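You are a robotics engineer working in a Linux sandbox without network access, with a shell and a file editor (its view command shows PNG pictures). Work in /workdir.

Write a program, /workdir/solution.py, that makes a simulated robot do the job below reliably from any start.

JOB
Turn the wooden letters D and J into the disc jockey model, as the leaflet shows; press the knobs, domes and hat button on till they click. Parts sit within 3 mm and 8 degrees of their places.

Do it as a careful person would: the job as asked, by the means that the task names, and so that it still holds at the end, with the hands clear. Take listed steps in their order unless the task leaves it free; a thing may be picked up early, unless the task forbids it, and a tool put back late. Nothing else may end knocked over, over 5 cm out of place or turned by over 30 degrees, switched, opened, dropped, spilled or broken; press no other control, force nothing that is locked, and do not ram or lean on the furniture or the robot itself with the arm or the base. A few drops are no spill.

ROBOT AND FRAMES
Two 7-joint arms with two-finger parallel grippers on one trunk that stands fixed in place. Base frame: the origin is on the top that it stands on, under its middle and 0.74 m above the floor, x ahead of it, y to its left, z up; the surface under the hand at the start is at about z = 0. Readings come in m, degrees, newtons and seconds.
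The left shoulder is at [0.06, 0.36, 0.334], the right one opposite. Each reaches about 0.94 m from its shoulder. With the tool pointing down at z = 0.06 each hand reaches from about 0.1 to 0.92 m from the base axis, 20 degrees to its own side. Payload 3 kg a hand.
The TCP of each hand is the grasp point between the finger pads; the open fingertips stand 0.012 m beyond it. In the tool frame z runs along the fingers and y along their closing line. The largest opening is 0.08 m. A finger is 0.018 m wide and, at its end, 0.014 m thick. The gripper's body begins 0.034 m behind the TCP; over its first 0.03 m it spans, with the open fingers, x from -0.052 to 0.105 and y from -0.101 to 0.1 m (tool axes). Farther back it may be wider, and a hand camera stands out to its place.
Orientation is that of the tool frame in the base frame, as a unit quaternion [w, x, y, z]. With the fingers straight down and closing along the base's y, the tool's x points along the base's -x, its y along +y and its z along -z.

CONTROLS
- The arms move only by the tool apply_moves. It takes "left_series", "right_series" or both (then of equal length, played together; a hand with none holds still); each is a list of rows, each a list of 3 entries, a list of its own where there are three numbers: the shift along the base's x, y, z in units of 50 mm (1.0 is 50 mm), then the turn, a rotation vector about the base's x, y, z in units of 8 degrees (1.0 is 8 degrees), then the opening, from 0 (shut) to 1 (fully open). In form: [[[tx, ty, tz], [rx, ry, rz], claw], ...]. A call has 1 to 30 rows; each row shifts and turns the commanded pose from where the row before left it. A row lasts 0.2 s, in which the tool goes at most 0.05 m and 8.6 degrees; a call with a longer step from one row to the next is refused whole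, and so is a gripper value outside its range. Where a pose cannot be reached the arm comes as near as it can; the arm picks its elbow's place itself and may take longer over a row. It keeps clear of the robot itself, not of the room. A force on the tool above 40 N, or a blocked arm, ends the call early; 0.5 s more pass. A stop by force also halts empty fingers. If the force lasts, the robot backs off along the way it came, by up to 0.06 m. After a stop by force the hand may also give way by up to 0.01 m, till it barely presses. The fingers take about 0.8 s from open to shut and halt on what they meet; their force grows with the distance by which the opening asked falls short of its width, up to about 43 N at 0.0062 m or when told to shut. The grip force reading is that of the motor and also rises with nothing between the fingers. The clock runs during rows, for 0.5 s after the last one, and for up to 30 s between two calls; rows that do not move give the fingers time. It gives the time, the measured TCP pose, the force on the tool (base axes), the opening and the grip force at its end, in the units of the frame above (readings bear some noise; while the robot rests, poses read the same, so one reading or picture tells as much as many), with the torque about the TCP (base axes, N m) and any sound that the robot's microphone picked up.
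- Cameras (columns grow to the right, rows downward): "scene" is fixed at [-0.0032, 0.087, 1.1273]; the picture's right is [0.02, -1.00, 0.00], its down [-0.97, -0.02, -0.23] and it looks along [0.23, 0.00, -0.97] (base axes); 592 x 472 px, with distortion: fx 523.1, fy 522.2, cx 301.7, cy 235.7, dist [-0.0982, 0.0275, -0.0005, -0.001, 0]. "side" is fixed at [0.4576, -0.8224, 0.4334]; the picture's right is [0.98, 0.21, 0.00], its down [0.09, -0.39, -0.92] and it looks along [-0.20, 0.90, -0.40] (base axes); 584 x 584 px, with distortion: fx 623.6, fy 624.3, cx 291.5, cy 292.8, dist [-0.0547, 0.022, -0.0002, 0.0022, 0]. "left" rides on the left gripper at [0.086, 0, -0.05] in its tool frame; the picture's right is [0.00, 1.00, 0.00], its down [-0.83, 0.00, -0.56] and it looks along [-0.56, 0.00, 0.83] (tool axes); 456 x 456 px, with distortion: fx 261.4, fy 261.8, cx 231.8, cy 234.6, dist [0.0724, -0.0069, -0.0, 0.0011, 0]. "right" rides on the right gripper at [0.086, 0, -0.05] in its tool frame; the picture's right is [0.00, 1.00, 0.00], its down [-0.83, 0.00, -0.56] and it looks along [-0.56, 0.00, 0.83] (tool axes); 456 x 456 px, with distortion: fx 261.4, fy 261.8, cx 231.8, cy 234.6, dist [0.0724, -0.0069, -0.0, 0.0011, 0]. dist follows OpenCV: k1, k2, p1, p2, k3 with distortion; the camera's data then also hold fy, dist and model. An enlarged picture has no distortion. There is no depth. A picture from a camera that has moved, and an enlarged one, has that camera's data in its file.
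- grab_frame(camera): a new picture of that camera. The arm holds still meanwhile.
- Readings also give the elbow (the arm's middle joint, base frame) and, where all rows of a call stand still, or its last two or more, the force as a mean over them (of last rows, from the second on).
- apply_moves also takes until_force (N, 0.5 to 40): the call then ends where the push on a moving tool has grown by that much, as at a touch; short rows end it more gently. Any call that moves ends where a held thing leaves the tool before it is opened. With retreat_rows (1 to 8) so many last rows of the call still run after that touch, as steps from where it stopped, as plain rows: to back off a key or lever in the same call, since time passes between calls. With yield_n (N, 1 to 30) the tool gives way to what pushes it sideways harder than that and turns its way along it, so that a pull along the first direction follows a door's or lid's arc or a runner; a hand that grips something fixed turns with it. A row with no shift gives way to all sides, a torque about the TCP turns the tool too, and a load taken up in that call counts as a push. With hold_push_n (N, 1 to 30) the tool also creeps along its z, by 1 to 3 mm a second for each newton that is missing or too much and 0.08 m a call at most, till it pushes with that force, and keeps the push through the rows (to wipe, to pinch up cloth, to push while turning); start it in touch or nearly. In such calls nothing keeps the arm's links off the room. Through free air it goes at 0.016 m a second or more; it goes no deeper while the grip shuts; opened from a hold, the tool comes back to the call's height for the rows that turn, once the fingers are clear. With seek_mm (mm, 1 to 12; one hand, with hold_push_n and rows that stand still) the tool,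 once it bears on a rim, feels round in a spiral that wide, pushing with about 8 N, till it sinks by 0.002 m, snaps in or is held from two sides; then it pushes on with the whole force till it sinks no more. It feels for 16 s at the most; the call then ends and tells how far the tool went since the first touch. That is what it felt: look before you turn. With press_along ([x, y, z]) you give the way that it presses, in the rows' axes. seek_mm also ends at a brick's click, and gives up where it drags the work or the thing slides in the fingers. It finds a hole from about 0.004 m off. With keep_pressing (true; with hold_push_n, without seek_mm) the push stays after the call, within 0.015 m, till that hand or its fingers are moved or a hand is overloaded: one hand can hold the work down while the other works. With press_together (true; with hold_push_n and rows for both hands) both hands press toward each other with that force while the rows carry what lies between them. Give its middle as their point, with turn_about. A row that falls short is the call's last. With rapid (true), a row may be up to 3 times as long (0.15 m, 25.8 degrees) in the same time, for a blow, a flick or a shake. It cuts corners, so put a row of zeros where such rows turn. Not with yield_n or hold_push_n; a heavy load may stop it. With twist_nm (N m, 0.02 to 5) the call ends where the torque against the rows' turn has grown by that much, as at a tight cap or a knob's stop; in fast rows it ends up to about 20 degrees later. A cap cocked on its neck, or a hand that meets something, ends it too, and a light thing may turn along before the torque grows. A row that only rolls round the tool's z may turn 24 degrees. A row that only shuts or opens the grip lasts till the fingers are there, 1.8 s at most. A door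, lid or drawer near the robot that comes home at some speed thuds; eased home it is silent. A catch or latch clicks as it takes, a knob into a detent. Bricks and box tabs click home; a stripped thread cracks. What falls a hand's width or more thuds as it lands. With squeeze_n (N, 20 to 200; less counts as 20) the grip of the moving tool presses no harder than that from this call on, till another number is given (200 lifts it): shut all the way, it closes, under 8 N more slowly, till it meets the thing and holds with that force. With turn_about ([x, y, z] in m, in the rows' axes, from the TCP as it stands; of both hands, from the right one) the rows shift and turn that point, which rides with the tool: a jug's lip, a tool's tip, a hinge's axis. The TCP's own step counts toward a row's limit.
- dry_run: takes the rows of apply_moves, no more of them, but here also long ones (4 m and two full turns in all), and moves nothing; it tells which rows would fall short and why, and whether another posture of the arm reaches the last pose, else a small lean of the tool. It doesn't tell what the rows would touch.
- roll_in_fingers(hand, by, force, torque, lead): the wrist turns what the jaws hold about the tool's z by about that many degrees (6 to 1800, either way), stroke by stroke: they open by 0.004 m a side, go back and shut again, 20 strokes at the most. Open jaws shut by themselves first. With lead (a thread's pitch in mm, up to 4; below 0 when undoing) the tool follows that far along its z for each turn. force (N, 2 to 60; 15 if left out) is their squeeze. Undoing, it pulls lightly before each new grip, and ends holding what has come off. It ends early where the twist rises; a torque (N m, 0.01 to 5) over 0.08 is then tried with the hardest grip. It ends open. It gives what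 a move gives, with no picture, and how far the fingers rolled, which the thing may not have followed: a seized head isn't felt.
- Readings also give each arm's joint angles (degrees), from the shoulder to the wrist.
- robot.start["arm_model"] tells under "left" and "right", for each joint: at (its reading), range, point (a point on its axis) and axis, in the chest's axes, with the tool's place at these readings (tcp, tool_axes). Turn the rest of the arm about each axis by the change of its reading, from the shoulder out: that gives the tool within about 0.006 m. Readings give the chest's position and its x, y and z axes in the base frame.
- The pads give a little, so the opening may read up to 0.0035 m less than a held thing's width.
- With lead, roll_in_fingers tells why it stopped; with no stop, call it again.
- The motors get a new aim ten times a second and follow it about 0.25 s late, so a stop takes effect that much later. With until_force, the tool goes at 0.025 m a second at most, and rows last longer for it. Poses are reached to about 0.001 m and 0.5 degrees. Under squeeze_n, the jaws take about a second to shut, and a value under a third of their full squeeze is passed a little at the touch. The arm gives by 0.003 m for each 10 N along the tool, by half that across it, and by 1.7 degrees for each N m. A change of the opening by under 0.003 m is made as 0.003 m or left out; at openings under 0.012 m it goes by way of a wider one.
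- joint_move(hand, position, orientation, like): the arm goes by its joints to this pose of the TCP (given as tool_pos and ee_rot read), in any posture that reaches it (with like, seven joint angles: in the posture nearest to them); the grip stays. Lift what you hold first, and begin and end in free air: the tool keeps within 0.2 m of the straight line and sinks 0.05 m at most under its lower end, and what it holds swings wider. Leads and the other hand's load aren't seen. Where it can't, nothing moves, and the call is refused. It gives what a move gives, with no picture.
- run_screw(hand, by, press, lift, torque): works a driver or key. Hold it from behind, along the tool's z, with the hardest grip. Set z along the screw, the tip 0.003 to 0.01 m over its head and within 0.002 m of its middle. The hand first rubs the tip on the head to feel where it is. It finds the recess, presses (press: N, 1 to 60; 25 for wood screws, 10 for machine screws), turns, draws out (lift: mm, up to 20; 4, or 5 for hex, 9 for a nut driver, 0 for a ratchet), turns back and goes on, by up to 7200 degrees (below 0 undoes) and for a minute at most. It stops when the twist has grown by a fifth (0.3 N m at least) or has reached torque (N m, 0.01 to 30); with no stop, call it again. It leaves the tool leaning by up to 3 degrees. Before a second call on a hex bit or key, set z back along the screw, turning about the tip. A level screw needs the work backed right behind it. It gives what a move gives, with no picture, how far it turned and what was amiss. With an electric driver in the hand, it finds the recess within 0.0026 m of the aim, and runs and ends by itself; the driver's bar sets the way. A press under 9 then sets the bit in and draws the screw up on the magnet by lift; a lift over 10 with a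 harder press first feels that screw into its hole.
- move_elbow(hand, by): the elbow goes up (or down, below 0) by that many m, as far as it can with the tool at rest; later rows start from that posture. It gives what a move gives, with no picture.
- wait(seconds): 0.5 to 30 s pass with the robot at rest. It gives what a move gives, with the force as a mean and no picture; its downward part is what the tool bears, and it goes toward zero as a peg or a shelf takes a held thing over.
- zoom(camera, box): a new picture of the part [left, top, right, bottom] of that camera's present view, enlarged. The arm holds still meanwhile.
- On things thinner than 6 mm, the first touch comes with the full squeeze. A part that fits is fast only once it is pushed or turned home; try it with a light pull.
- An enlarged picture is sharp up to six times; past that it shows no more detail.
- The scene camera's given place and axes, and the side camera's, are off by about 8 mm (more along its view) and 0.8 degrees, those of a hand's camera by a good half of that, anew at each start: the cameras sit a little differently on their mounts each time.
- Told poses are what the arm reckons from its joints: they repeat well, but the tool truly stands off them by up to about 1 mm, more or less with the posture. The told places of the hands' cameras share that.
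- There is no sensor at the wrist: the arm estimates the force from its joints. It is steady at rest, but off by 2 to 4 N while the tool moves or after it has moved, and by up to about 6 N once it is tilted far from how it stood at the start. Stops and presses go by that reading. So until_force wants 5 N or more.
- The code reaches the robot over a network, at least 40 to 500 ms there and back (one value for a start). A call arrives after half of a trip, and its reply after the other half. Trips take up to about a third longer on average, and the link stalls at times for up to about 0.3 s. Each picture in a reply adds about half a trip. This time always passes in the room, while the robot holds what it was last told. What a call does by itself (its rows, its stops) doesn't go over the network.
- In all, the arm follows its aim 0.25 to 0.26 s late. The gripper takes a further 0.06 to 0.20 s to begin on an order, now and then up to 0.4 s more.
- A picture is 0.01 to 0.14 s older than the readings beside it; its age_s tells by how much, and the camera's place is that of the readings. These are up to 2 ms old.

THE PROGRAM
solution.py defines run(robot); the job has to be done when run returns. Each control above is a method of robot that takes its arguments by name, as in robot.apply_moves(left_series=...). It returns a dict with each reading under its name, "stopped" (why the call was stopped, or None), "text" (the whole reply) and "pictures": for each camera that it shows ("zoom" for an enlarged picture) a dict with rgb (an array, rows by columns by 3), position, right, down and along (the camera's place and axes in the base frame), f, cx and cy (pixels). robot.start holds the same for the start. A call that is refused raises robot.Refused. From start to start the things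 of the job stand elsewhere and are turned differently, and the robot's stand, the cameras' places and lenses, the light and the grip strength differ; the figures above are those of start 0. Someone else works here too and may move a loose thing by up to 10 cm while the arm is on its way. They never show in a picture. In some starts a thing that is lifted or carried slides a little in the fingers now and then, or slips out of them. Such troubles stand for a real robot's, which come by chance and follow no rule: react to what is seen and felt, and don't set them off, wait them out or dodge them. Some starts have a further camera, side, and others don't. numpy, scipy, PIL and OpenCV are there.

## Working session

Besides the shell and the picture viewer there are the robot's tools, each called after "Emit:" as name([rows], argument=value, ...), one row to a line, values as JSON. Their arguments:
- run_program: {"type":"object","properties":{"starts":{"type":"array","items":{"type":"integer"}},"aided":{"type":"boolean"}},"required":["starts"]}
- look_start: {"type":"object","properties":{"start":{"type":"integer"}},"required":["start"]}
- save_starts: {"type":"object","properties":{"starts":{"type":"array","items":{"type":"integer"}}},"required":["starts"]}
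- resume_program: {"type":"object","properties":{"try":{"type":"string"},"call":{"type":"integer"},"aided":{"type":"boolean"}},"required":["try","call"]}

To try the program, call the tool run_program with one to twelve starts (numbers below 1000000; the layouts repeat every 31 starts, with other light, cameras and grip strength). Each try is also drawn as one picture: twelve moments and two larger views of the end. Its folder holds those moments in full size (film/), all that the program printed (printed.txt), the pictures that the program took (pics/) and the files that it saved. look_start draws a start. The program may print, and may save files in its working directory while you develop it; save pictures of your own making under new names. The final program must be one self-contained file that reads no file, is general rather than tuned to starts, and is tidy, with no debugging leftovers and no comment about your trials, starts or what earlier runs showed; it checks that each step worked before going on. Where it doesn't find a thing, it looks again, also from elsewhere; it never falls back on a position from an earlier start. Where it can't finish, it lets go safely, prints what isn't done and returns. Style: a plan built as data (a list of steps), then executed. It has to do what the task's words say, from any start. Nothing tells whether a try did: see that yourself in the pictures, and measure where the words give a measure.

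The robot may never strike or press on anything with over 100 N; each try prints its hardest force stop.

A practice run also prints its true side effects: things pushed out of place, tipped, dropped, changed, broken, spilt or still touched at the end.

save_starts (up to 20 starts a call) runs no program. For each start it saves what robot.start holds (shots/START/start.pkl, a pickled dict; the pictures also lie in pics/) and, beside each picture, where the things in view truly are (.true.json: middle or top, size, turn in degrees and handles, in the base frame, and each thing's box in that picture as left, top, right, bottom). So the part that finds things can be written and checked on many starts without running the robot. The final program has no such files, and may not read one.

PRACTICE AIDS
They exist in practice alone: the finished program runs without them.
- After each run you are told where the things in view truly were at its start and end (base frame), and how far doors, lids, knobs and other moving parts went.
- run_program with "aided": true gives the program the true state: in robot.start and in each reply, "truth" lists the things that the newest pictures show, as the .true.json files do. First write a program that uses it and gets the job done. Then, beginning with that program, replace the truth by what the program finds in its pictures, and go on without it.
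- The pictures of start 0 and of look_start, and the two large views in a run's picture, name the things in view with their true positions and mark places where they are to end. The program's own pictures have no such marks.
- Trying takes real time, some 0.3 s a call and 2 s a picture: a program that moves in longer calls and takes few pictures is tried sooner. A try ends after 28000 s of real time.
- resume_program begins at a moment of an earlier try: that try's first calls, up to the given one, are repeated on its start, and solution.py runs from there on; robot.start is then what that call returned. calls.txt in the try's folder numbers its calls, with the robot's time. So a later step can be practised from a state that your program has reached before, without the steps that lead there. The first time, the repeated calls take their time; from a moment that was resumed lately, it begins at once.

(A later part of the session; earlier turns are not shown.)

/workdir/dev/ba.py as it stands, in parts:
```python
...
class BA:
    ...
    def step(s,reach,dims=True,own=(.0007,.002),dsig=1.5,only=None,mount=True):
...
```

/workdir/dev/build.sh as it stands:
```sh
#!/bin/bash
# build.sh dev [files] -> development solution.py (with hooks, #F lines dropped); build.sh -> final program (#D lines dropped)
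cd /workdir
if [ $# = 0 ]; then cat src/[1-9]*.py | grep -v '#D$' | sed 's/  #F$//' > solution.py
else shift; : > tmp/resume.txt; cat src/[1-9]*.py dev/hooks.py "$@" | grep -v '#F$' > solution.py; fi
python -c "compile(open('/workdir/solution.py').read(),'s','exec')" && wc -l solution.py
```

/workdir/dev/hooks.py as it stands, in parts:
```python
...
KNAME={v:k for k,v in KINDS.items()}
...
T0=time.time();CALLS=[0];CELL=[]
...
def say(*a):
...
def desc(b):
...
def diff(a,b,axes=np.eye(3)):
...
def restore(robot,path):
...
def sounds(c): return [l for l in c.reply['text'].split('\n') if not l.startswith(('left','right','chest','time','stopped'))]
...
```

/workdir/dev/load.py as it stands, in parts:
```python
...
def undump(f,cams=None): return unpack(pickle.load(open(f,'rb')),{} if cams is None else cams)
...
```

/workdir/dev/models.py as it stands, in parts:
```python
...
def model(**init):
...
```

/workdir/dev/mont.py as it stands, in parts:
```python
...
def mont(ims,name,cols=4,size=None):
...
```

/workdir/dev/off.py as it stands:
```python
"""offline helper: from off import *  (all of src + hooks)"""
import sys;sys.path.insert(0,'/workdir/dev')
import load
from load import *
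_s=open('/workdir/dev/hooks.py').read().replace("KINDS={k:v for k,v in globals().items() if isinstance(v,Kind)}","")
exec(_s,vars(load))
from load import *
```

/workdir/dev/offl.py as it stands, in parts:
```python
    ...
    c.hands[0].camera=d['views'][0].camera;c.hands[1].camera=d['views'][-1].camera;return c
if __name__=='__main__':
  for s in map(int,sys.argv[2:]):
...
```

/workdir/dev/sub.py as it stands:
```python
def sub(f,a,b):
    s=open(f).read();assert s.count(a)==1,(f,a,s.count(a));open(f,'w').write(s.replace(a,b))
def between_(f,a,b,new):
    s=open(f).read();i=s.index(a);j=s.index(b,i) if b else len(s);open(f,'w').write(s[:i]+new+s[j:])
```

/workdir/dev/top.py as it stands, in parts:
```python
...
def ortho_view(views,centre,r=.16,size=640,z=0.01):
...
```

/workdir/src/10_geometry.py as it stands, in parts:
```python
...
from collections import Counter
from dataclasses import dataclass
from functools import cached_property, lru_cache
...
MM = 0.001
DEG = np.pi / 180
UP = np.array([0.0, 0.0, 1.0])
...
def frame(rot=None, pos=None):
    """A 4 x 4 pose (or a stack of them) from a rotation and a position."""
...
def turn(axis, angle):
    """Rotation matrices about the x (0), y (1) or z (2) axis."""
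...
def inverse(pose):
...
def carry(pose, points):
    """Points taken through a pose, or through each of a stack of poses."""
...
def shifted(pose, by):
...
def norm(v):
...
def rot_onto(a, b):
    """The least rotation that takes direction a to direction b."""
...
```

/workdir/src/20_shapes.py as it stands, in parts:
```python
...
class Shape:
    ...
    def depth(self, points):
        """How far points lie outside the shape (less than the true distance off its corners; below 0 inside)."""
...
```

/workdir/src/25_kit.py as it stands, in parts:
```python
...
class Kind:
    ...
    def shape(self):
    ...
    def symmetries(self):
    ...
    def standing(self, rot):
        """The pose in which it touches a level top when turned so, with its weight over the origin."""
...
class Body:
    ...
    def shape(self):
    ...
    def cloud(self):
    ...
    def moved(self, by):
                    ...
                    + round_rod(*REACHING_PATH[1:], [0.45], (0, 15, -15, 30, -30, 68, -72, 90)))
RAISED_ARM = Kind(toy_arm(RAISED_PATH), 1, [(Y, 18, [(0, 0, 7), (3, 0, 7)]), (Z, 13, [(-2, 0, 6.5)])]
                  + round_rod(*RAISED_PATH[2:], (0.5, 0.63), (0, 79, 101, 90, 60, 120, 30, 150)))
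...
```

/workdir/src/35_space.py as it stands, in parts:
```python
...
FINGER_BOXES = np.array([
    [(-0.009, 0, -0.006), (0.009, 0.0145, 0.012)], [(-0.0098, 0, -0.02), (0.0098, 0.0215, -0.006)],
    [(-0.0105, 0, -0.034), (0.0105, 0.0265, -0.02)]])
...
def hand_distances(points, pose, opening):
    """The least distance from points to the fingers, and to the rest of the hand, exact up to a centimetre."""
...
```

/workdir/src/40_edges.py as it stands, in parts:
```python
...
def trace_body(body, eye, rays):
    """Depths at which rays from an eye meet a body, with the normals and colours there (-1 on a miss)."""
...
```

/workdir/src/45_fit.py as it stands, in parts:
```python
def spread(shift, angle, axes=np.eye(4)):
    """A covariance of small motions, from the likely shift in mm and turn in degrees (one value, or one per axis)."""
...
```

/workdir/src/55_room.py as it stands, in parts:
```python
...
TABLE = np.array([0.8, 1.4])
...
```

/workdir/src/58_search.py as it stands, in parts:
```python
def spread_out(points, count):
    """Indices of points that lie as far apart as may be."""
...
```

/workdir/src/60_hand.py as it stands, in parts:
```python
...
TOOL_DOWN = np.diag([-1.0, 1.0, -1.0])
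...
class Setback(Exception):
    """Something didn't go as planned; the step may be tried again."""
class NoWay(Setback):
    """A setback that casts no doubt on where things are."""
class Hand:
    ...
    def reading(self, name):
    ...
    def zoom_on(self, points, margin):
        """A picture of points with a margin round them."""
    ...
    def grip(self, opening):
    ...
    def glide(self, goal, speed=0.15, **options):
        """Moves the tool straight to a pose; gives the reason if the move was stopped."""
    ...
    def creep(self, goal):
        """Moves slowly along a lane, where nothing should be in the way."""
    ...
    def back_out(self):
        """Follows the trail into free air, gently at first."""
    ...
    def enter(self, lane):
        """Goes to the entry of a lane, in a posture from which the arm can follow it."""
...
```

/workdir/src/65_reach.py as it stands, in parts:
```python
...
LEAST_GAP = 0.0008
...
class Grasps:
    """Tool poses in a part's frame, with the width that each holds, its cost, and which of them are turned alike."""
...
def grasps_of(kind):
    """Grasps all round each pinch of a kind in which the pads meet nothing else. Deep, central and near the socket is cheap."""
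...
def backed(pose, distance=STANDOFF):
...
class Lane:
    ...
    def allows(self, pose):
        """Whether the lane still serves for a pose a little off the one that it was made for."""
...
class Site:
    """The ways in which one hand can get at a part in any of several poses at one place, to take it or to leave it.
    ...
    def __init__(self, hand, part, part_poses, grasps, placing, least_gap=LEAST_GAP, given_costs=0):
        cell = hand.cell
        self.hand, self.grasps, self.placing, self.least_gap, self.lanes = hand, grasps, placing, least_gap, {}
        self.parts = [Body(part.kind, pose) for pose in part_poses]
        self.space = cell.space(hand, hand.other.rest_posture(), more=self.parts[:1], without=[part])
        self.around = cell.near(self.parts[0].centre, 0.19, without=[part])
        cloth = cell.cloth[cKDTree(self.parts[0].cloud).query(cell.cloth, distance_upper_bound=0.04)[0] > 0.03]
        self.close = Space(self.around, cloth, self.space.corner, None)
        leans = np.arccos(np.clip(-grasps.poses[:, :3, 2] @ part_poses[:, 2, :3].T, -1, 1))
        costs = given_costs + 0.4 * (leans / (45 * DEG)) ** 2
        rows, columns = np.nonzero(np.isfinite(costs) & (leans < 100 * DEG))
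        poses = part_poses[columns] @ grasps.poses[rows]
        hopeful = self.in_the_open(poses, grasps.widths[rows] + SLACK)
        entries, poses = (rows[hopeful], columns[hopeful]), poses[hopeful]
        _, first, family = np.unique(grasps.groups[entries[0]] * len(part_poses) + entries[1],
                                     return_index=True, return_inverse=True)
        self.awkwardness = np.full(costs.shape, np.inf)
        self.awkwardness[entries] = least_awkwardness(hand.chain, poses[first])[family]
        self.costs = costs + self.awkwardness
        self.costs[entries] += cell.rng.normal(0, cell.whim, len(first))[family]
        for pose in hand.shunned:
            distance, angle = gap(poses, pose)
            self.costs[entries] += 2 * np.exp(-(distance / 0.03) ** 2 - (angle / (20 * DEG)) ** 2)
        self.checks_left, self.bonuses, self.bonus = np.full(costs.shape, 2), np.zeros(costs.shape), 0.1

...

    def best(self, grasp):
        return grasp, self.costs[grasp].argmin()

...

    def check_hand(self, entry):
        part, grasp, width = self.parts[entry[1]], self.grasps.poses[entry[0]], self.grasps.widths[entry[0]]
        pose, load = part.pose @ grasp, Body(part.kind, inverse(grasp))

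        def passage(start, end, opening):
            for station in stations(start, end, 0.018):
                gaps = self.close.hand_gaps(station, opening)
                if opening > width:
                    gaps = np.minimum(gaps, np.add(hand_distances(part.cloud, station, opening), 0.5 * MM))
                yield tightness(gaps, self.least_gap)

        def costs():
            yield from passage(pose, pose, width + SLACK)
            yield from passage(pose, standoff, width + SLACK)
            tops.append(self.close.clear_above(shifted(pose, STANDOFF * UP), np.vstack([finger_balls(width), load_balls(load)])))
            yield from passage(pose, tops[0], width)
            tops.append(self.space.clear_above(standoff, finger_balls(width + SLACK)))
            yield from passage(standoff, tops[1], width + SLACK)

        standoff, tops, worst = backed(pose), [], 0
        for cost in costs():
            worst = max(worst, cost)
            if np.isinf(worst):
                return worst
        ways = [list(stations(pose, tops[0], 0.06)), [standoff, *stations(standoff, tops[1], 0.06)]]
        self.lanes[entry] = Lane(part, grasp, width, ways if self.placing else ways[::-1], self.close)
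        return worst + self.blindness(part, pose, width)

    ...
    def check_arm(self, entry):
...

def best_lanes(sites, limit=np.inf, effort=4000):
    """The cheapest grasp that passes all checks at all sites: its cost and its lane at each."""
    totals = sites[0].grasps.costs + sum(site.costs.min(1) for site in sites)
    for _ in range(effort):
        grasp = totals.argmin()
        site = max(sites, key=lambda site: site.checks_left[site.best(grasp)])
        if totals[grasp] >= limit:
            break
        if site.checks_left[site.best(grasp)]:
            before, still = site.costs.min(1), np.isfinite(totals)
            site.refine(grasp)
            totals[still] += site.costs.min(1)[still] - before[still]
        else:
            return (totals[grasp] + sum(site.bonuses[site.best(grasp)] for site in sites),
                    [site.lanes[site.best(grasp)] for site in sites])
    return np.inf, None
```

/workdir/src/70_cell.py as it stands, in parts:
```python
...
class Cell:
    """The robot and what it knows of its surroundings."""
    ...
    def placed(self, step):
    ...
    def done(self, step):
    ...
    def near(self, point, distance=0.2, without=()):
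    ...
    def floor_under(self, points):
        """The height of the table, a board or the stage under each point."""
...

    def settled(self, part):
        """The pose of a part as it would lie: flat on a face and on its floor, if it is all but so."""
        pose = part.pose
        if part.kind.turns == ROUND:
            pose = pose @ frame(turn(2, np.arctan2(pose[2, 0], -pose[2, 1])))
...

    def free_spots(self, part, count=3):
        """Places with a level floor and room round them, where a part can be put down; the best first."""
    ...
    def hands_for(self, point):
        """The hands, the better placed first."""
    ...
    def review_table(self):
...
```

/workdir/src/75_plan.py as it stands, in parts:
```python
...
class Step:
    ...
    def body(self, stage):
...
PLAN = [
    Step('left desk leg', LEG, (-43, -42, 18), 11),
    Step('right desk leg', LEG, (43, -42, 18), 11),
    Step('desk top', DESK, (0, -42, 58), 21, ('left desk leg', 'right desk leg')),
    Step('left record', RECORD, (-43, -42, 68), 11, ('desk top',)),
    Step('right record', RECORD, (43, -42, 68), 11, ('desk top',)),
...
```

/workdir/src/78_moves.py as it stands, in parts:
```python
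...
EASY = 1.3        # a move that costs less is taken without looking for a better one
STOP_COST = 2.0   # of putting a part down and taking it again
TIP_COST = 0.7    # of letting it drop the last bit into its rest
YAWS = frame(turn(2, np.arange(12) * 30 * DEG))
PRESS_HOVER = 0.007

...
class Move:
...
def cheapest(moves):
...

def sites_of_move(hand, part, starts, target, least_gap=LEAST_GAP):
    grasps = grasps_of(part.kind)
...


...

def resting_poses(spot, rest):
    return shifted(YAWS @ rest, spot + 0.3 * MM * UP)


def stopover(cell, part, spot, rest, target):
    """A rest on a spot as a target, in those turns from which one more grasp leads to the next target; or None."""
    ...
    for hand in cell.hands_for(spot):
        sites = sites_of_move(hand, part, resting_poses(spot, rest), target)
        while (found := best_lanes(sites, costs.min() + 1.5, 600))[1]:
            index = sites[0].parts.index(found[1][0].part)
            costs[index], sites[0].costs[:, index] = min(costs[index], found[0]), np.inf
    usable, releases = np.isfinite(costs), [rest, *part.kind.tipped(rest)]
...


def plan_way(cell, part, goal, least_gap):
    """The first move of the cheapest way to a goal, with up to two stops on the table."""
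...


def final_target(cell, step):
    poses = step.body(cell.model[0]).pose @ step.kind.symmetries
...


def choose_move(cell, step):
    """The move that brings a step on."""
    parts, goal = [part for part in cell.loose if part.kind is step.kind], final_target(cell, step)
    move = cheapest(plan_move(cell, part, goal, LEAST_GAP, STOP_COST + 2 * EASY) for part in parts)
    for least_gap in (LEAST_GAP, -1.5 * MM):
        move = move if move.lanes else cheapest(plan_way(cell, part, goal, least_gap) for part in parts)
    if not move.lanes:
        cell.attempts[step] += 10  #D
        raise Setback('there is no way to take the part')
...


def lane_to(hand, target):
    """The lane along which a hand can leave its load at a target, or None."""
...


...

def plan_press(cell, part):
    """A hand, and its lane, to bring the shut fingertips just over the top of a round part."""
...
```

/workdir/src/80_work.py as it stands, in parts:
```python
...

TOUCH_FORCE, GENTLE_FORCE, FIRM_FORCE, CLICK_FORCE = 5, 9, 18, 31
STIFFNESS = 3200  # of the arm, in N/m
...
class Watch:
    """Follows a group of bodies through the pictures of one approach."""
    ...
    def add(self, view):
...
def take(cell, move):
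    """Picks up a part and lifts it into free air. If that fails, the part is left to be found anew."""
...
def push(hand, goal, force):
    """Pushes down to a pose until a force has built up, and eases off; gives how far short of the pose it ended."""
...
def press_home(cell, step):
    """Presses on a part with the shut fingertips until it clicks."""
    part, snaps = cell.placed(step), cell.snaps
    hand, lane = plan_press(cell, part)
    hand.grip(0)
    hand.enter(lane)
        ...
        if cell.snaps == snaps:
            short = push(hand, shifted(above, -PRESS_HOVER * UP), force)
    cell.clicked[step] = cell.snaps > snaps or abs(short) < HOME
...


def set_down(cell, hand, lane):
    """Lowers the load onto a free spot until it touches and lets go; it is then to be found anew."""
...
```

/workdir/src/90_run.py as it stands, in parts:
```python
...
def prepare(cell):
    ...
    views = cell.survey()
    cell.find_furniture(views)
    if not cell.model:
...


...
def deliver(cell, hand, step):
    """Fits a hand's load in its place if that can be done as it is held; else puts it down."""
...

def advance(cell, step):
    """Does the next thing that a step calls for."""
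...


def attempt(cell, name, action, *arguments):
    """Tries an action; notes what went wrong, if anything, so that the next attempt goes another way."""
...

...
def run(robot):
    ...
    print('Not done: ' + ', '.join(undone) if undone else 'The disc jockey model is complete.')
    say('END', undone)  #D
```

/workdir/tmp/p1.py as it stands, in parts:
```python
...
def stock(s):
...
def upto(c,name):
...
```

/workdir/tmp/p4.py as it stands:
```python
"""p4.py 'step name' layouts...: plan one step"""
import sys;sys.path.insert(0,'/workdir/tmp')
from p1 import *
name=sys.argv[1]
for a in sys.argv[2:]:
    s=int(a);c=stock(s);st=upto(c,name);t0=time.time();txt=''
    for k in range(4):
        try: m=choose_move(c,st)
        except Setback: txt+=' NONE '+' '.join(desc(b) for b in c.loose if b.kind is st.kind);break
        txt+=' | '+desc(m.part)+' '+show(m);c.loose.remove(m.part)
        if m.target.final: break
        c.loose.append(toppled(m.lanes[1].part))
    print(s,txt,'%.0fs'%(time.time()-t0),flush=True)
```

View /workdir/tmp/a.png

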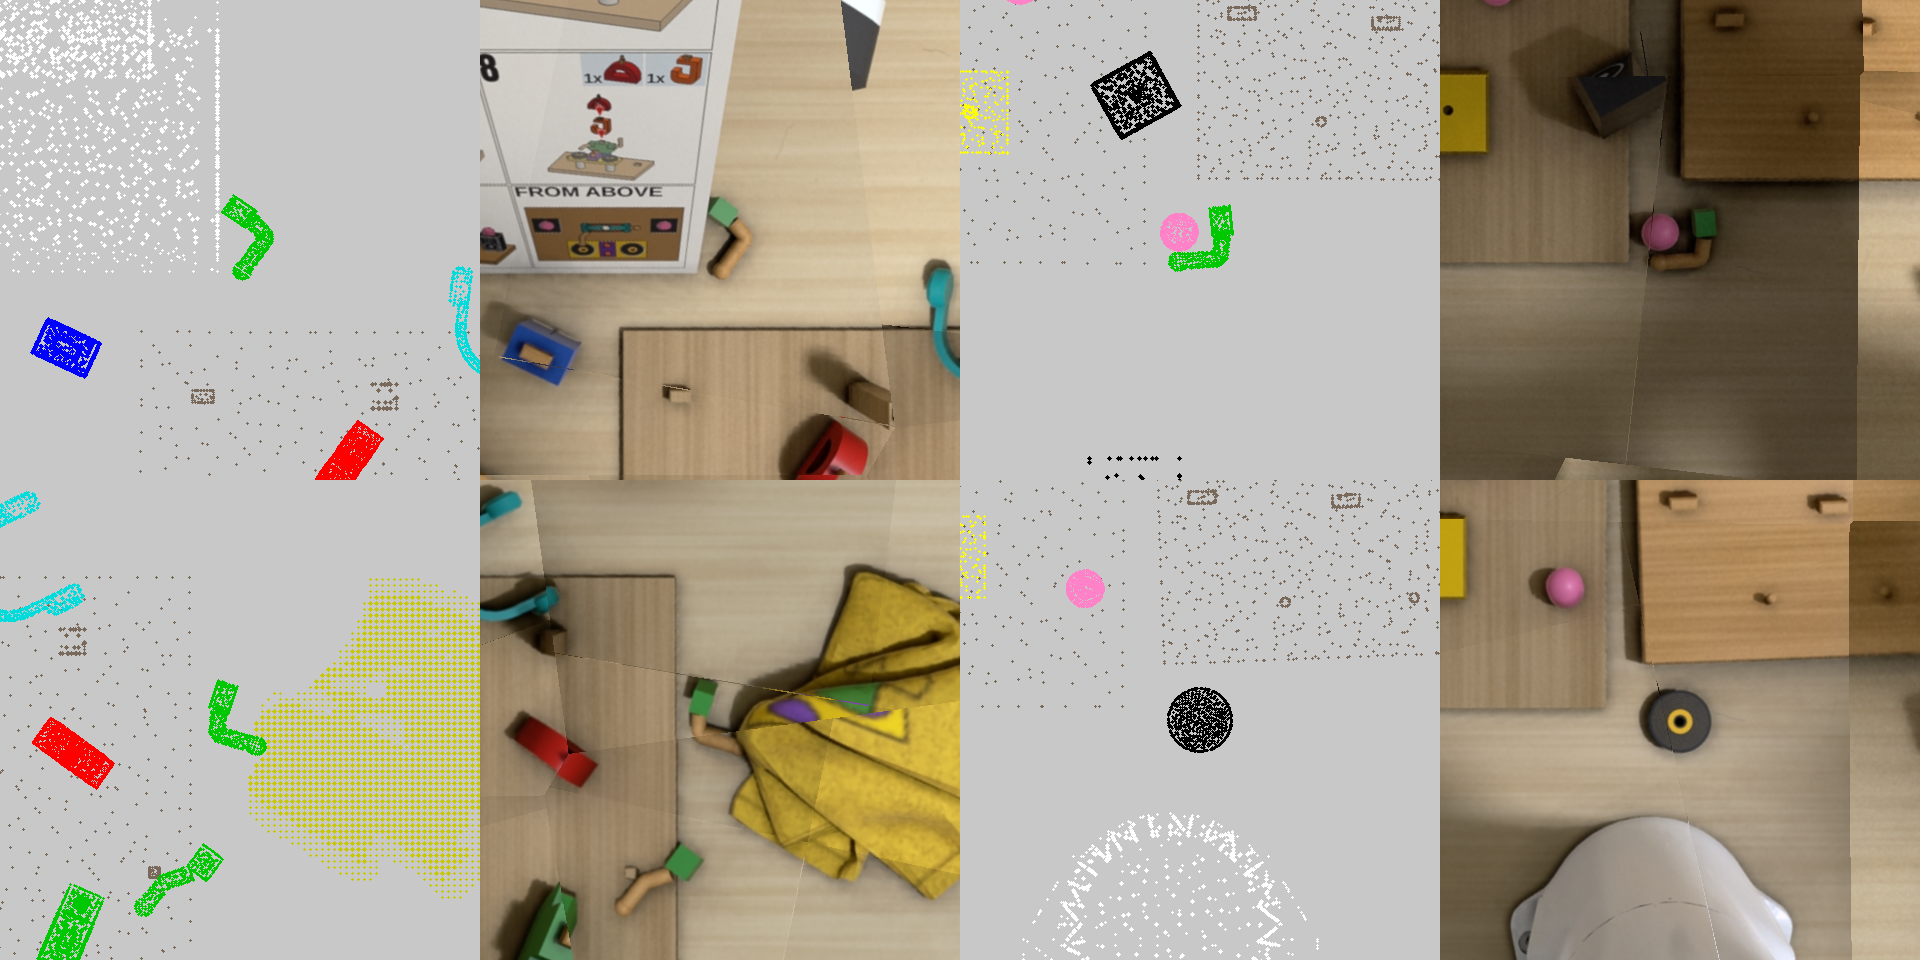

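```bash
cd /workdir && cat > /tmp/ed.py <<'EOF'
from sub import *
f='src/78_moves.py'
between_(f,'def sites_of_move','def resting_poses','''def takings_of(cell, part, least_gap=LEAST_GAP):
    """The sites of those hands that can take a part as it lies, the better placed first."""
    poses = cell.settled(part) @ part.kind.symmetries
    sites = (Site(hand, part, poses, grasps_of(part.kind), False, least_gap) for hand in cell.hands_for(part.centre))
    return [site for site in sites if best_lanes([site], haste=HASTY)[1]]


def leaving(taking, target):
    """The site at which a part, taken at another, is left at a target."""
    return Site(taking.hand, taking.part, target.poses, taking.grasps, True, LEAST_GAP, taking.barred + target.costs)


def plan_move(takings, target, limit=np.inf):
    """The best way to bring a part to a target in one grasp, if it costs less than a limit."""
    best = Move()
    for taking in takings:
        if best.cost > target.costs.min() + EASY:
            cost, lanes = best_lanes([taking, leaving(taking, target)], min(best.cost, limit))
            best = cheapest([best, Move(cost, taking.hand, taking.part, lanes, target)])
    return best


''')
sub(f,'''        sites = sites_of_move(hand, part, resting_poses(spot, rest), target)
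        while (found := best_lanes(sites, costs.min() + 1.5, 600))[1]:
''','''        taking = Site(hand, part, resting_poses(spot, rest), grasps_of(part.kind), False)
        sites = [taking, leaving(taking, target)]
        while (found := best_lanes(sites, costs.min() + 1.5, 300, HASTY))[1]:
''')
sub(f,'''            index = sites[0].parts.index(found[1][0].part)
            costs[index], sites[0].costs[:, index] = min''','''            index = taking.parts.index(found[1][0].part)
            costs[index], taking.costs[:, index] = min''')
between_(f,'def plan_way','def final_target','''def plan_way(cell, takings, goal):
    """The first move of the cheapest way to a goal, with up to two stops on the table."""
    part, best, targets = takings[0].part, plan_move(takings, goal), [goal]
    rests = [rest for rest in part.kind.rests if rest[2, 2] > -0.5]
    for count in (1, 2):
        stops = []
        for target, spot, rest in itertools.product(targets, cell.free_spots(part), rests):
            if best.cost > count * (STOP_COST + EASY) + 2 * EASY * (not best.target or not best.target.final) + 0.5:
                if stop := stopover(cell, part, spot, rest, target):
                    stops.append(stop)
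                    best = cheapest([best, plan_move(takings, stop, best.cost)])
        targets = sorted(stops, key=lambda stop: stop.costs.min())[:1]
    return best


''')
between_(f,'''    parts, goal = [part for part in cell.loose if part.kind is step.kind], final_target''','''    if not move.lanes:
        cell.attempts''','''    parts, goal = [part for part in cell.loose if part.kind is step.kind], final_target(cell, step)
    options = [takings for part in parts if (takings := takings_of(cell, part))]
    move = cheapest(plan_move(takings, goal, STOP_COST + EASY) for takings in options)
    move = move if move.lanes else cheapest(plan_way(cell, takings, goal) for takings in options)
    if not options: print('   no grasp')  #D
''')
sub(f,'TIP_COST = 0.7 ','HASTY = 0.6       # a search with so much haste takes about the first way that it finds\nTIP_COST = 0.7 ')
f='src/65_reach.py'
sub(f,'self.hand, self.grasps, self.placing, self.least_gap, self.lanes = hand, grasps, placing, least_gap, {}','self.hand, self.part, self.grasps, self.placing, self.least_gap = hand, part, grasps, placing, least_gap')
sub(f,'self.checks_left, self.bonuses, self.bonus = np.full(costs.shape, 2), np.zeros(costs.shape), 0.1','self.checks_left, self.lanes = np.full(costs.shape, 2), {}')
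between_(f,'    def best(self, grasp)','    def check_hand','''    def ranks(self, haste):
        """The costs, less a bonus for each check that is passed; it keeps a search from trying all near equals."""
        return self.costs + haste * self.checks_left

    def refine(self, entry):
        rise = self.check_arm(entry) if entry in self.lanes else self.check_hand(entry)
        self.costs[entry] += rise
        self.checks_left[entry] -= 1

''')
between_(f,'def best_lanes',None,'''def best_lanes(sites, limit=np.inf, effort=3000, haste=0.1):
    """The cheapest grasp that passes all checks at all sites: its cost and its lane at each."""
    grasps = sites[0].grasps
    for _ in range(effort):
        ranks = [site.ranks(haste) for site in sites]
        totals = grasps.costs + sum(rank.min(1) for rank in ranks)
        totals[grasps.costs + sum(site.costs.min(1) for site in sites) >= limit] = np.inf
        grasp = totals.argmin()
        if np.isinf(totals[grasp]):
            break
        entries = {site: (grasp, rank[grasp].argmin()) for site, rank in zip(sites, ranks)}
        site = max(sites, key=lambda site: site.checks_left[entries[site]])
        if not site.checks_left[entries[site]]:
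            return (grasps.costs[grasp] + sum(site.costs[entries[site]] for site in sites),
                    [site.lanes[entries[site]] for site in sites])
        site.refine(entries[site])
        haste += 0.002 * np.isfinite(site.costs[entries[site]])
    return np.inf, None
''')
sub('src/25_kit.py','''(Z, 13, [(-2, 0, 6.5)])]''','''(Z, 13, [(-2, 0, 6.5)]), (X, 38, [(11, 0, 10)])]''')
EOF
PYTHONPATH=dev python /tmp/ed.py;export OMP_NUM_THREADS=1
(timeout 570 python tmp/p4.py 'raised arm' 0 1 2 4 5 6 7 8 9 11 > /tmp/o1 2>&1 & timeout 570  python tmp/p4.py 'raised arm' 12 13 15 16 17 18 20 21 26 28 > /tmp/o2 2>&1; wait); cat /tmp/o1 /tmp/o2
```

```text
   no grasp
0  NONE RAISED_(486,-145,8.6)y-124^90 5s
   no grasp
1  NONE RAISED_(221,-44,8.6)y-174^90 0s
2  | RAISED_(118,-96,7.9)y-75^90 l 6.23 w13 lean 4/4 | RAISED_(380,447,14.3)y-169^90 l 3.03 w10 lean 45/45 21s
4  | RAISED_(76,-152,7.7)y-173^89 r 10.31 w13 lean 49/34 | RAISED_(287,277,14.3)y71^90 l 4.04 w10 lean 45/45 74s
5  | RAISED_(503,-256,8.3)y-93^90 r 6.98 w10 lean 0/0 | RAISED_(384,-74,14.3)y-41^90 r 3.85 w10 lean 45/45 32s
   no grasp
6  NONE RAISED_(528,-254,7.9)y-158^89 0s
   no grasp
7  NONE RAISED_(572,-312,8.3)y164^89 0s
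   no grasp
8  NONE RAISED_(87,115,8.4)y-82^89 0s
9  | RAISED_(182,-59,7.7)y-131^90 l 6.30 w10 lean 0/0 | RAISED_(264,74,14.3)y41^90 l 2.87 w10 lean 45/45 13s
   no grasp
11  NONE RAISED_(408,-186,8.6)y19^90 0s
12  | RAISED_(520,-207,8.8)y-172^90 r 7.01 w10 lean 0/0 | RAISED_(537,-367,8.3)y-19^90 r 3.12 w10 lean 45/45 32s
13  | RAISED_(333,-46,7.9)y-130^89 l 3.78 w10 lean 0/90 1s
15  | RAISED_(241,141,8.7)y102^89 l 6.28 w13 lean 19/19 | RAISED_(560,-207,8.3)y11^90 r 3.06 w10 lean 45/45 10s
   no grasp
16  NONE RAISED_(380,-351,8.2)y161^90 0s
17  | RAISED_(367,96,8.3)y-30^90 l 10.11 w13 lean 4/4 | RAISED_(357,-33,14.3)y19^90 r 6.83 w10 lean 45/29 | RAISED_(359,-40,26.2)y180^16 r 1.39 w18 lean 1/15 59s
18  | RAISED_(438,-10,7.9)y-158^89 l 6.84 w13 lean 19/26 | RAISED_(263,487,14.3)y161^90 l 2.87 w10 lean 45/45 29s
   no grasp
20  NONE RAISED_(621,-206,8.8)y114^90 0s
21  | RAISED_(477,-321,8.1)y-18^90 l 7.80 w13 lean 4/4 | RAISED_(160,-133,8.3)y-11^90 r 3.55 w10 lean 45/45 54s
   no grasp
26  NONE RAISED_(472,-204,8.9)y-89^90 0s
28  | RAISED_(350,-19,7.1)y127^90 r 5.97 w13 lean 4/4 | RAISED_(374,-44,8.3)y-49^90 l 3.19 w10 lean 45/45 5s
```

```bash
cd /workdir && cat > tmp/t3.py <<'EOF'
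import sys;sys.path.insert(0,'dev');sys.path.insert(0,'tmp')
from top import *
import p1
ims=[]
for a in sys.argv[1:]:
    s,k=a.split(':');c=p1.stock(int(s));d=undump(sorted(glob.glob(f'runs/*_start{s}/stock.pkl'))[-1]);b=[b for b in c.loose if p1.KNAME[b.kind]==k][0]
    ims+=[ortho_view(d['views'],b.centre,size=400)]
mont(ims,'tmp/a.png',3)
EOF
OMP_NUM_THREADS=1 python tmp/t3.py 6:RAISED_ARM 7:RAISED_ARM 8:RAISED_ARM 11:RAISED_ARM 20:RAISED_ARM 26:RAISED_ARM
cat > tmp/p6.py <<'EOF'
"""p6.py L:step ... why no grasp"""
import sys;sys.path.insert(0,'/workdir/tmp')
from p1 import *
for a in sys.argv[1:]:
    s,name=a.split(':');c=stock(int(s));st=upto(c,name);G=grasps_of(st.kind)
    for part in [b for b in c.loose if b.kind is st.kind]:
      print(a,desc(part))
      for h in c.hands:
       for lg in (LEAST_GAP,-1.5*MM):
        A=Site(h,part,c.settled(part)@part.kind.symmetries,G,False,lg);E=np.argwhere(np.isfinite(A.costs));R=Counter();done=set()
        E=E[np.argsort((A.costs+G.costs[:,None])[tuple(E.T)])][:500]
        for e in map(tuple,E):
            r=0
            if np.isfinite(A.check_hand(e)):
                r=1
                if (G.groups[e[0]],e[1]) in done: continue
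                done.add((G.groups[e[0]],e[1]))
                if np.isfinite(A.check_arm(e)): r=2
            R[(int(G.groups[e[0]]//48),r)]+=1
        print('  ',h.side,lg,len(E),dict(sorted(R.items())))
EOF
OMP_NUM_THREADS=1 python tmp/p6.py '1:raised arm' '6:raised arm' '7:raised arm' '8:raised arm' '11:raised arm' '16:raised arm' '20:raised arm' '26:raised arm'
```

```text
1:raised arm RAISED_(221,-44,8.6)y-174^90
   left 0.0008 53 {(1, 0): 53}
   left -0.0015 72 {(1, 0): 72}
   right 0.0008 53 {(1, 0): 53}
   right -0.0015 72 {(1, 0): 72}
6:raised arm RAISED_(528,-254,7.9)y-158^89
   left 0.0008 12 {(1, 0): 10, (5, 0): 2}
   left -0.0015 18 {(1, 0): 6, (1, 2): 2, (5, 0): 6}
   right 0.0008 29 {(1, 0): 21, (5, 0): 8}
   right -0.0015 44 {(1, 0): 20, (1, 2): 2, (5, 0): 18}
7:raised arm RAISED_(572,-312,8.3)y164^89
   left 0.0008 0 {}
   left -0.0015 0 {}
   right 0.0008 0 {}
   right -0.0015 1 {(5, 0): 1}
8:raised arm RAISED_(87,115,8.4)y-82^89
   left 0.0008 28 {(1, 0): 26, (5, 0): 2}
   left -0.0015 53 {(1, 0): 40, (1, 1): 2, (1, 2): 1, (5, 0): 10}
   right 0.0008 28 {(1, 0): 26, (5, 0): 2}
   right -0.0015 53 {(1, 0): 40, (1, 1): 2, (1, 2): 1, (5, 0): 10}
11:raised arm RAISED_(408,-186,8.6)y19^90
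   left 0.0008 0 {}
   left -0.0015 0 {}
   right 0.0008 0 {}
   right -0.0015 0 {}
16:raised arm RAISED_(380,-351,8.2)y161^90
   left 0.0008 16 {(1, 0): 6, (4, 0): 10}
   left -0.0015 35 {(1, 0): 16, (4, 0): 19}
   right 0.0008 30 {(1, 0): 10, (4, 0): 20}
   right -0.0015 61 {(1, 0): 23, (4, 0): 38}
20:raised arm RAISED_(621,-206,8.8)y114^90
   left 0.0008 28 {(1, 0): 28}
   left -0.0015 37 {(1, 0): 37}
   right 0.0008 72 {(1, 0): 72}
   right -0.0015 96 {(1, 0): 96}
26:raised arm RAISED_(472,-204,8.9)y-89^90
   left 0.0008 12 {(1, 0): 7, (5, 0): 5}
   left -0.0015 29 {(1, 0): 8, (5, 0): 13, (5, 2): 3}
   right 0.0008 19 {(1, 0): 14, (5, 0): 5}
   right -0.0015 41 {(1, 0): 20, (5, 0): 13, (5, 2): 3}
```

View /workdir/tmp/a.png

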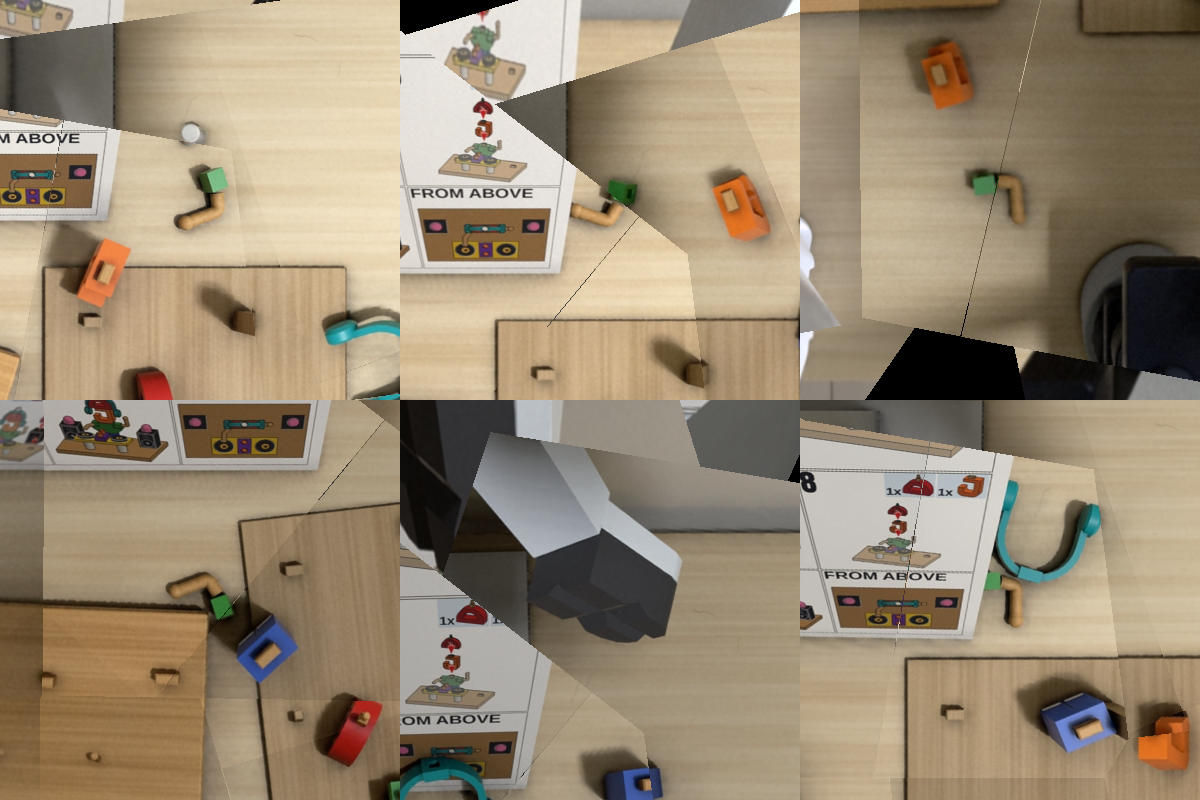

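```bash
cd /workdir && cat > /tmp/ed.py <<'EOF'
from sub import *
f='src/78_moves.py'
between_(f,'def takings_of','def leaving','''def takings_of(cell, part, least_gap=LEAST_GAP, shift=0 * X):
    """The sites of those hands that can take a part as it lies, or after a shift; the better placed first."""
    poses = shifted(cell.settled(part), shift) @ part.kind.symmetries
    sites = (Site(hand, part, poses, grasps_of(part.kind), False, least_gap) for hand in cell.hands_for(part.centre))
    return [site for site in sites if best_lanes([site], haste=HASTY)[1]]


''')
between_(f,'def choose_move','def lane_to','''def choose_move(cell, step, parts, least_gap):
    """The move that brings a step on, with any of some parts."""
    goal, options = final_target(cell, step), [takings for part in parts if (takings := takings_of(cell, part, least_gap))]
    move = cheapest(plan_move(takings, goal, STOP_COST + EASY) for takings in options)
    return move if move.lanes else cheapest(plan_way(cell, takings, goal) for takings in options)


''')
between_(f,'def plan_press',None,'''def touches(part, points):
    """Ways to hold the shut fingertips just over any of some points on a part, as grasps without a width."""
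    tips, found = FINGER_BOXES[0, 1] * np.array([(1, 1, 1), (1, -1, 1), (-1, 1, 1), (-1, -1, 1)]), []
    for group, angles in enumerate(itertools.product(range(0, 360, 15), range(-45, 46, 15), (-12, 0, 12))):
        yaw, lean, roll = np.array(angles) * DEG
        rot = turn(2, yaw) @ TOOL_DOWN @ turn(1, lean) @ turn(0, roll)
        tip = tips[tips @ rot[2] < (tips @ rot[2]).min() + 0.1 * MM].mean(0)
        for point in points:
            pose = frame(rot, point - rot @ tip)
            if min(hand_distances(part.cloud, pose, 0)) > -3 * MM:
                cost = 1.5 * abs(lean) + 5 * abs(roll) + 25 * norm((point - carry(part.pose, part.kind.middle))[:2])
                found.append((inverse(part.pose) @ shifted(pose, HOVER * UP), 0.0, cost, group))
    return Grasps(*map(np.array, zip(*found)))


def plan_press(cell, part):
    """A way to press on the top of a round part."""
    grasps, best = touches(part, [carry(part.pose, part.shape.high[2] * Z)]), Move()
    for hand in cell.hands_for(part.centre):
        cost, lanes = best_lanes([Site(hand, part, part.pose[None], grasps, False)], best.cost - 0.3)
        best = cheapest([best, Move(cost, hand, part, lanes)])
    if not best.lanes:
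        raise NoWay('there is no way to press on the part')
    return best


def free_slides(cell, part):
    """Shifts by which a part can slide over the table without running into anything; to the roomiest place first."""
    points, slides = part.cloud[spread_out(part.cloud, 80)], []
    others = cell.near(part.centre, without=[part])
    cloth = cKDTree(np.vstack([cell.cloth, UP]))
    tall = np.vstack([cell.cloth] + [body.cloud for body in others])
    tall = cKDTree(np.vstack([tall[tall[:, 2] > 0.03], UP])[:, :2])
    for direction in turn(2, np.arange(24) * 15 * DEG) @ X:
        shifts = np.outer(np.arange(0, 0.121, 0.005), direction)
        swept = points + shifts[:, None]
        gaps = np.array([cloth.query(swept)[0].min(1)]
                        + [body.shape.depth(carry(inverse(body.pose), swept)).min(1) for body in others])
        free = np.all(gaps > np.minimum(gaps[:, :1], 2 * MM) - 1 * MM, 0) & cell.on_table(part.centre + shifts)
        slides += list(shifts[np.logical_and.accumulate(free)][4::4])
    merits = [min(tall.query((part.centre + slide)[:2])[0], 0.12) - 0.3 * norm(slide) for slide in slides]
    merits += cell.rng.normal(0, 0.05 * cell.whim, len(slides))
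    return [slides[i] for i in np.argsort(-np.array(merits))]


def plan_drag(cell, part):
    """A way to press on a part and draw it to where it can be taken, or else to where there is more room."""
    places = np.array([place for _, _, places in part.kind.pinches for place in places]) * MM
    places = carry(part.pose @ part.kind.symmetries[::part.kind.turns // 6 + 1], places).reshape(-1, 3)
    points = [place + (0.2 - trace_body(part, place + 0.2 * UP, -UP[None])[0][0]) * UP
              for place in places[spread_out(places, 7)]]
    grasps, fallback = touches(part, [point for point in points if point[2] > 0]), Move()
    starts = [Site(hand, part, part.pose[None], grasps, False) for hand in cell.hands_for(part.centre)]
    for slide in free_slides(cell, part)[:24]:
        for start in starts:
            sites = [start] + [Site(start.hand, part, shifted(part.pose, share * slide)[None], grasps, False,
                                    given_costs=start.barred) for share in (0.33, 0.67, 1)]
            cost, lanes = best_lanes(sites, effort=400, haste=0.2)
            if lanes:
                move = Move(cost, start.hand, part, [lanes[0], lanes[-1]])
                if takings_of(cell, part, shift=slide):
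                    return move
                fallback = fallback if fallback.lanes else move
                break
    return fallback
''')
sub(f,'PRESS_HOVER = 0.007','HOVER = 0.007')
sub(f,'best.cost > count * (STOP_COST + EASY) + 2 * EASY * (not best.target or not best.target.final) + 0.5','best.cost > count * (STOP_COST + 2 * EASY)')
sub('src/70_cell.py','''    def settled(self, part):''','''    def on_table(self, points):
        inward = (self.corner - points)[..., :2]
        return np.all((inward > 0.04) & (inward < TABLE - 0.06), -1)

    def settled(self, part):''')
f='src/80_work.py'
sub(f,'''    hand, lane = plan_press(cell, part)
''','''    move = plan_press(cell, part)
    hand, lane = move.hand, move.lanes[0]
''')
sub(f,'-PRESS_HOVER','-HOVER')
sub(f,'''def set_down(''','''def drag(cell, move):
    """Presses lightly on a part with the shut fingertips and draws it over the table; it is then to be found anew."""
    hand, part, (start, end) = move.hand, move.part, move.lanes
    slide = end.pose[:3, 3] - start.pose[:3, 3]
    say('drag', desc(part), hand.side, 'cost %.2f' % move.cost, (slide / MM).round(), 'lean %.0f' % (np.arccos(-start.pose[2, 2]) / DEG), (start.grasp[:3, 3] / MM).round())  #D
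    hand.grip(0)
    hand.enter(replace(start, ways=[start.ways[0], [end.pose, *end.ways[1]]]))
    cell.loose.remove(part)
    watch = Watch(cell, 'part', [part], spread((4, 4, 1.5), (2, 2, 6)), part.centre)
    watch.add(hand.zoom_on(part.cloud, 0.012))
    above = shifted(start.pose, carry(watch.motion, start.pose[:3, 3]) - start.pose[:3, 3])
    if not start.allows(above):
        cell.loose.append(part.moved(watch.motion))
        raise NoWay('the part lies otherwise than planned for')
    hand.creep(backed(above))
    hand.creep(above)
    hand.trail.append(hand.pose)
    push(hand, shifted(above, -HOVER * UP), TOUCH_FORCE)
    hand.glide(shifted(hand.pose, slide), 0.025, hold_push_n=DRAG_FORCE, press_along=[0, 0, -1])
    say('   dragged', diff(above, hand.pose), hand.reading('contact_force'), sounds(cell))  #D
    hand.trail = [frame(above[:3, :3], [*hand.pose[:2, 3], max(lane.ways[1][-1][2, 3] for lane in move.lanes)])]
    cell.doubts.append((part.centre + slide) * [1, 1, 0])
    hand.back_out()


def set_down(''')
sub(f,'TOUCH_FORCE, GENTLE_FORCE, FIRM_FORCE, CLICK_FORCE = 5, 9, 18, 31','TOUCH_FORCE, DRAG_FORCE, GENTLE_FORCE, FIRM_FORCE, CLICK_FORCE = 5, 7, 9, 18, 31')
sub('src/10_geometry.py','import dataclass','import dataclass, replace')
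between_('src/90_run.py','def advance','def attempt','''def fetch(cell, step, parts):
    """Takes one of some parts on its way; if none can be taken, draws one into the open or else takes it by a hair."""
    move = choose_move(cell, step, parts, LEAST_GAP)
    if not move.lanes and cell.attempts[step] % 4 < 3:
        move = cheapest(plan_drag(cell, part) for part in parts)
        if move.lanes:
            return drag(cell, move)
    move = move if move.lanes else choose_move(cell, step, parts, -1.5 * MM)
    if not move.lanes:
        raise Setback('there is no way to take the part')
    take(cell, move)
    lane = not move.target.final and not move.hand.load_in_doubt and lane_to(move.hand, move.target)
    if lane:
        set_down(cell, move.hand, lane)
    else:
        deliver(cell, move.hand, step)


def advance(cell, step):
    """Does the next thing that a step calls for."""
    holding, parts = [hand for hand in cell.hands if hand.load], [part for part in cell.loose if part.kind is step.kind]
    if holding:
        deliver(cell, holding[0], step)
    elif cell.placed(step):
        press_home(cell, step)
    elif parts:
        fetch(cell, step, parts)
    else:
        cell.review_table()


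''')
EOF
PYTHONPATH=dev python /tmp/ed.py
cat > tmp/p1.py <<'EOF'
import sys;sys.path.insert(0,'/workdir/dev')
from off import *
def lean(p): return np.arccos(np.clip(-p[2,2],-1,1))/DEG
def stock(s):
    cps=sorted([f for f in glob.glob('/workdir/runs/*/cp_stock.pkl') if int(f.split('start')[1].split('/')[0])%31==s]) if s<31 else sorted(glob.glob(f'/workdir/runs/*_start{s}/cp_stock.pkl'))
    for f in cps[::-1]:
        c=restore(None,f)
        if c.model: return c
    d=undump(sorted(glob.glob(f'/workdir/runs/*_start{s}/stock.pkl'))[-1]);c=Cell(types.SimpleNamespace(start=start(s)));c.corner=d['corner']
    c.loose,c.model,c.furniture,c.cloth=d['loose'],d['model'],d['furniture'],d['cloth'];c.doubt=.012
    return c
def show(m): return 'none' if not m.lanes else '%s %.1f w%.0f %.0f/%.0f'%(m.hand.side[0],m.cost,m.lanes[0].width/MM,*(lean(l.pose) for l in m.lanes))
def toppled(b):
    ups=b.kind.rests[:,2,:3]@b.pose[:3,:3].T;up=ups[ups[:,2].argmax()];c=carry(b.pose,b.kind.middle);fl=CELL[0].floor_under(c[None])[0]
    return Body(b.kind,shifted(b.kind.standing(rot_onto(up,UP)@b.pose[:3,:3]),[c[0],c[1],fl]))
def upto(c,name):
    for st in PLAN:
        if st.name==name: return st
        P=[b for b in c.loose if b.kind is st.kind]
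        if P: c.loose.remove(P[0])
        c.model.append(st.body(c.model[0]))
def sim_step(c,st):
    t0=time.time();txt='';bad=False
    for k in range(6):
        P=[b for b in c.loose if b.kind is st.kind]
        if not P: return 'MISSING',True
        m=choose_move(c,st,P,LEAST_GAP)
        if not m.lanes:
            bad=True;m=cheapest(plan_drag(c,p) for p in P) if k%4<3 else m
            if m.lanes:
                txt+=' | DRAG %s %s'%(desc(m.part),show(m));c.loose.remove(m.part);c.loose.append(m.lanes[1].part);continue
            m=choose_move(c,st,P,-1.5*MM);txt+=' TIGHT'
        if not m.lanes: txt+=' NONE '+desc(P[0]);c.loose.remove(P[0]);break
        txt+=' | '+desc(m.part)+' '+show(m);c.loose.remove(m.part);bad|=m.cost>3.5 or not m.target.final
        if m.target.final: break
        c.loose.append(toppled(m.lanes[1].part))
    return txt.replace(KNAME[st.kind][:7],'')+' %.0fs'%(time.time()-t0),bad
if __name__=='__main__':
  for a in sys.argv[1:]:
    s=int(a);c=stock(s);T0=time.time();out=[]
    for st in PLAN:
        txt,bad=sim_step(c,st)
        if bad: out.append('  %s%s'%(st.name,txt))
        c.model.append(st.body(c.model[0]))
    print('layout',s,'%.0fs'%(time.time()-T0));print('\n'.join(out),flush=True)
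EOF
cat > tmp/p4.py <<'EOF'
"""p4.py 'step name' layouts...: plan one step"""
import sys;sys.path.insert(0,'/workdir/tmp')
from p1 import *
for a in sys.argv[2:]:
    c=stock(int(a));print(a,sim_step(c,upto(c,sys.argv[1]))[0],flush=True)
EOF
export OMP_NUM_THREADS=1
(timeout 570 python tmp/p4.py 'raised arm' 0 1 6 7 8 > /tmp/o1 2>&1 & timeout 570  python tmp/p4.py 'raised arm' 11 16 20 26 > /tmp/o2 2>&1; wait); cat /tmp/o1 /tmp/o2
```

```text
0  | DRAG (486,-145,8.6)y-124^90 r 2.4 w0 15/15 | (517,-261,8.6)y-124^90 l 4.3 w10 0/90 7s
1  | DRAG (221,-44,8.6)y-174^90 l 1.4 w0 0/0 | (182,-33,8.6)y-174^90 l 5.8 w13 4/4 | (387,280,8.3)y101^90 l 2.9 w10 45/45 19s
6  | DRAG (528,-254,7.9)y-158^89 r 0.6 w0 0/0 | (558,-306,7.9)y-158^89 r 6.7 w13 4/4 | (186,124,8.3)y131^90 r 3.7 w10 45/45 27s
7  | DRAG (572,-312,8.3)y164^89 r 2.1 w0 15/15 | (529,-355,8.3)y164^89 r 6.2 w10 0/0 | (327,277,14.3)y71^90 l 2.8 w10 45/45 23s
8  | DRAG (87,115,8.4)y-82^89 r 5.4 w0 15/15 | (45,157,8.4)y-82^89 r 7.1 w13 11/11 | (554,-184,8.3)y-49^90 l 3.1 w10 45/45 34s
11  | DRAG (408,-186,8.6)y19^90 r 1.3 w0 0/0 | (427,-181,8.6)y19^90 r 7.5 w13 11/11 | (384,286,14.3)y-41^90 l 4.1 w10 45/45 22s
16  | DRAG (380,-351,8.2)y161^90 r 1.6 w0 0/0 | (500,-351,8.2)y161^90 r 6.2 w13 11/11 | (400,-27,8.3)y169^90 l 2.9 w10 45/45 44s
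20  TIGHT NONE (621,-206,8.8)y114^90 5s
26  | DRAG (472,-204,8.9)y-89^90 r 3.7 w0 19/19 | DRAG (462,-243,8.9)y-89^90 r 1.5 w0 0/0 | (456,-262,8.9)y-89^90 r 5.0 w10 0/90 24s
```

```bash
cd /workdir && cat > /tmp/ed.py <<'EOF'
from sub import *
f='src/65_reach.py'
between_(f,'    def ranks(self','    def refine','')
between_(f,'def best_lanes',None,'''def best_lanes(sites, limit=np.inf, effort=3000, haste=0.1):
    """The cheapest grasp that passes all checks at all sites: its cost and its lane at each.

    Each check that an entry has yet to pass counts against it by a growing haste, so that not all near equals are tried.
    """
    grasp_costs = sites[0].grasps.costs
    rows = np.arange(len(grasp_costs))
    for _ in range(effort):
        rows = rows[grasp_costs[rows] + sum(site.costs[rows].min(1) for site in sites) < limit]
        if not len(rows):
            break
        ranks = [site.costs[rows] + haste * site.checks_left[rows] for site in sites]
        best = np.argmin(grasp_costs[rows] + sum(rank.min(1) for rank in ranks))
        entries = {site: (rows[best], rank[best].argmin()) for site, rank in zip(sites, ranks)}
        site = max(sites, key=lambda site: site.checks_left[entries[site]])
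        if not site.checks_left[entries[site]]:
            return (grasp_costs[rows[best]] + sum(site.costs[entries[site]] for site in sites),
                    [site.lanes[entries[site]] for site in sites])
        site.refine(entries[site])
        haste += 0.002 * np.isfinite(site.costs[entries[site]])
    return np.inf, None
''')
sub('src/90_run.py','''        raise Setback('there is no way to take the part')''','''        cell.attempts[step] += 4  #D
        raise Setback('there is no way to take the part')''')
EOF
PYTHONPATH=dev python /tmp/ed.py
OMP_NUM_THREADS=1 /usr/bin/time -f %MKB python tmp/p4.py 'raised arm' 17; dev/build.sh dev
```

```text
3018 solution.py
bash: /usr/bin/time: No such file or directory
```

```bash
cd /workdir && echo "import resource;print('rss',resource.getrusage(0).ru_maxrss//1024)" >> tmp/p4.py; OMP_NUM_THREADS=1 python tmp/p4.py 'raised arm' 17; sed -i "s/    say('END', undone)  #D/    say('END', undone, 'rss', __import__('resource').getrusage(0).ru_maxrss \/\/ 1024)  #D/" src/90_run.py; dev/build.sh dev
```

```text
17  | (367,96,8.3)y-30^90 l 10.1 w13 4/4 | (357,-33,14.3)y19^90 r 6.8 w10 45/29 | (359,-40,26.2)y180^16 r 1.4 w18 1/15 55s
rss 434
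3018 solution.py
```

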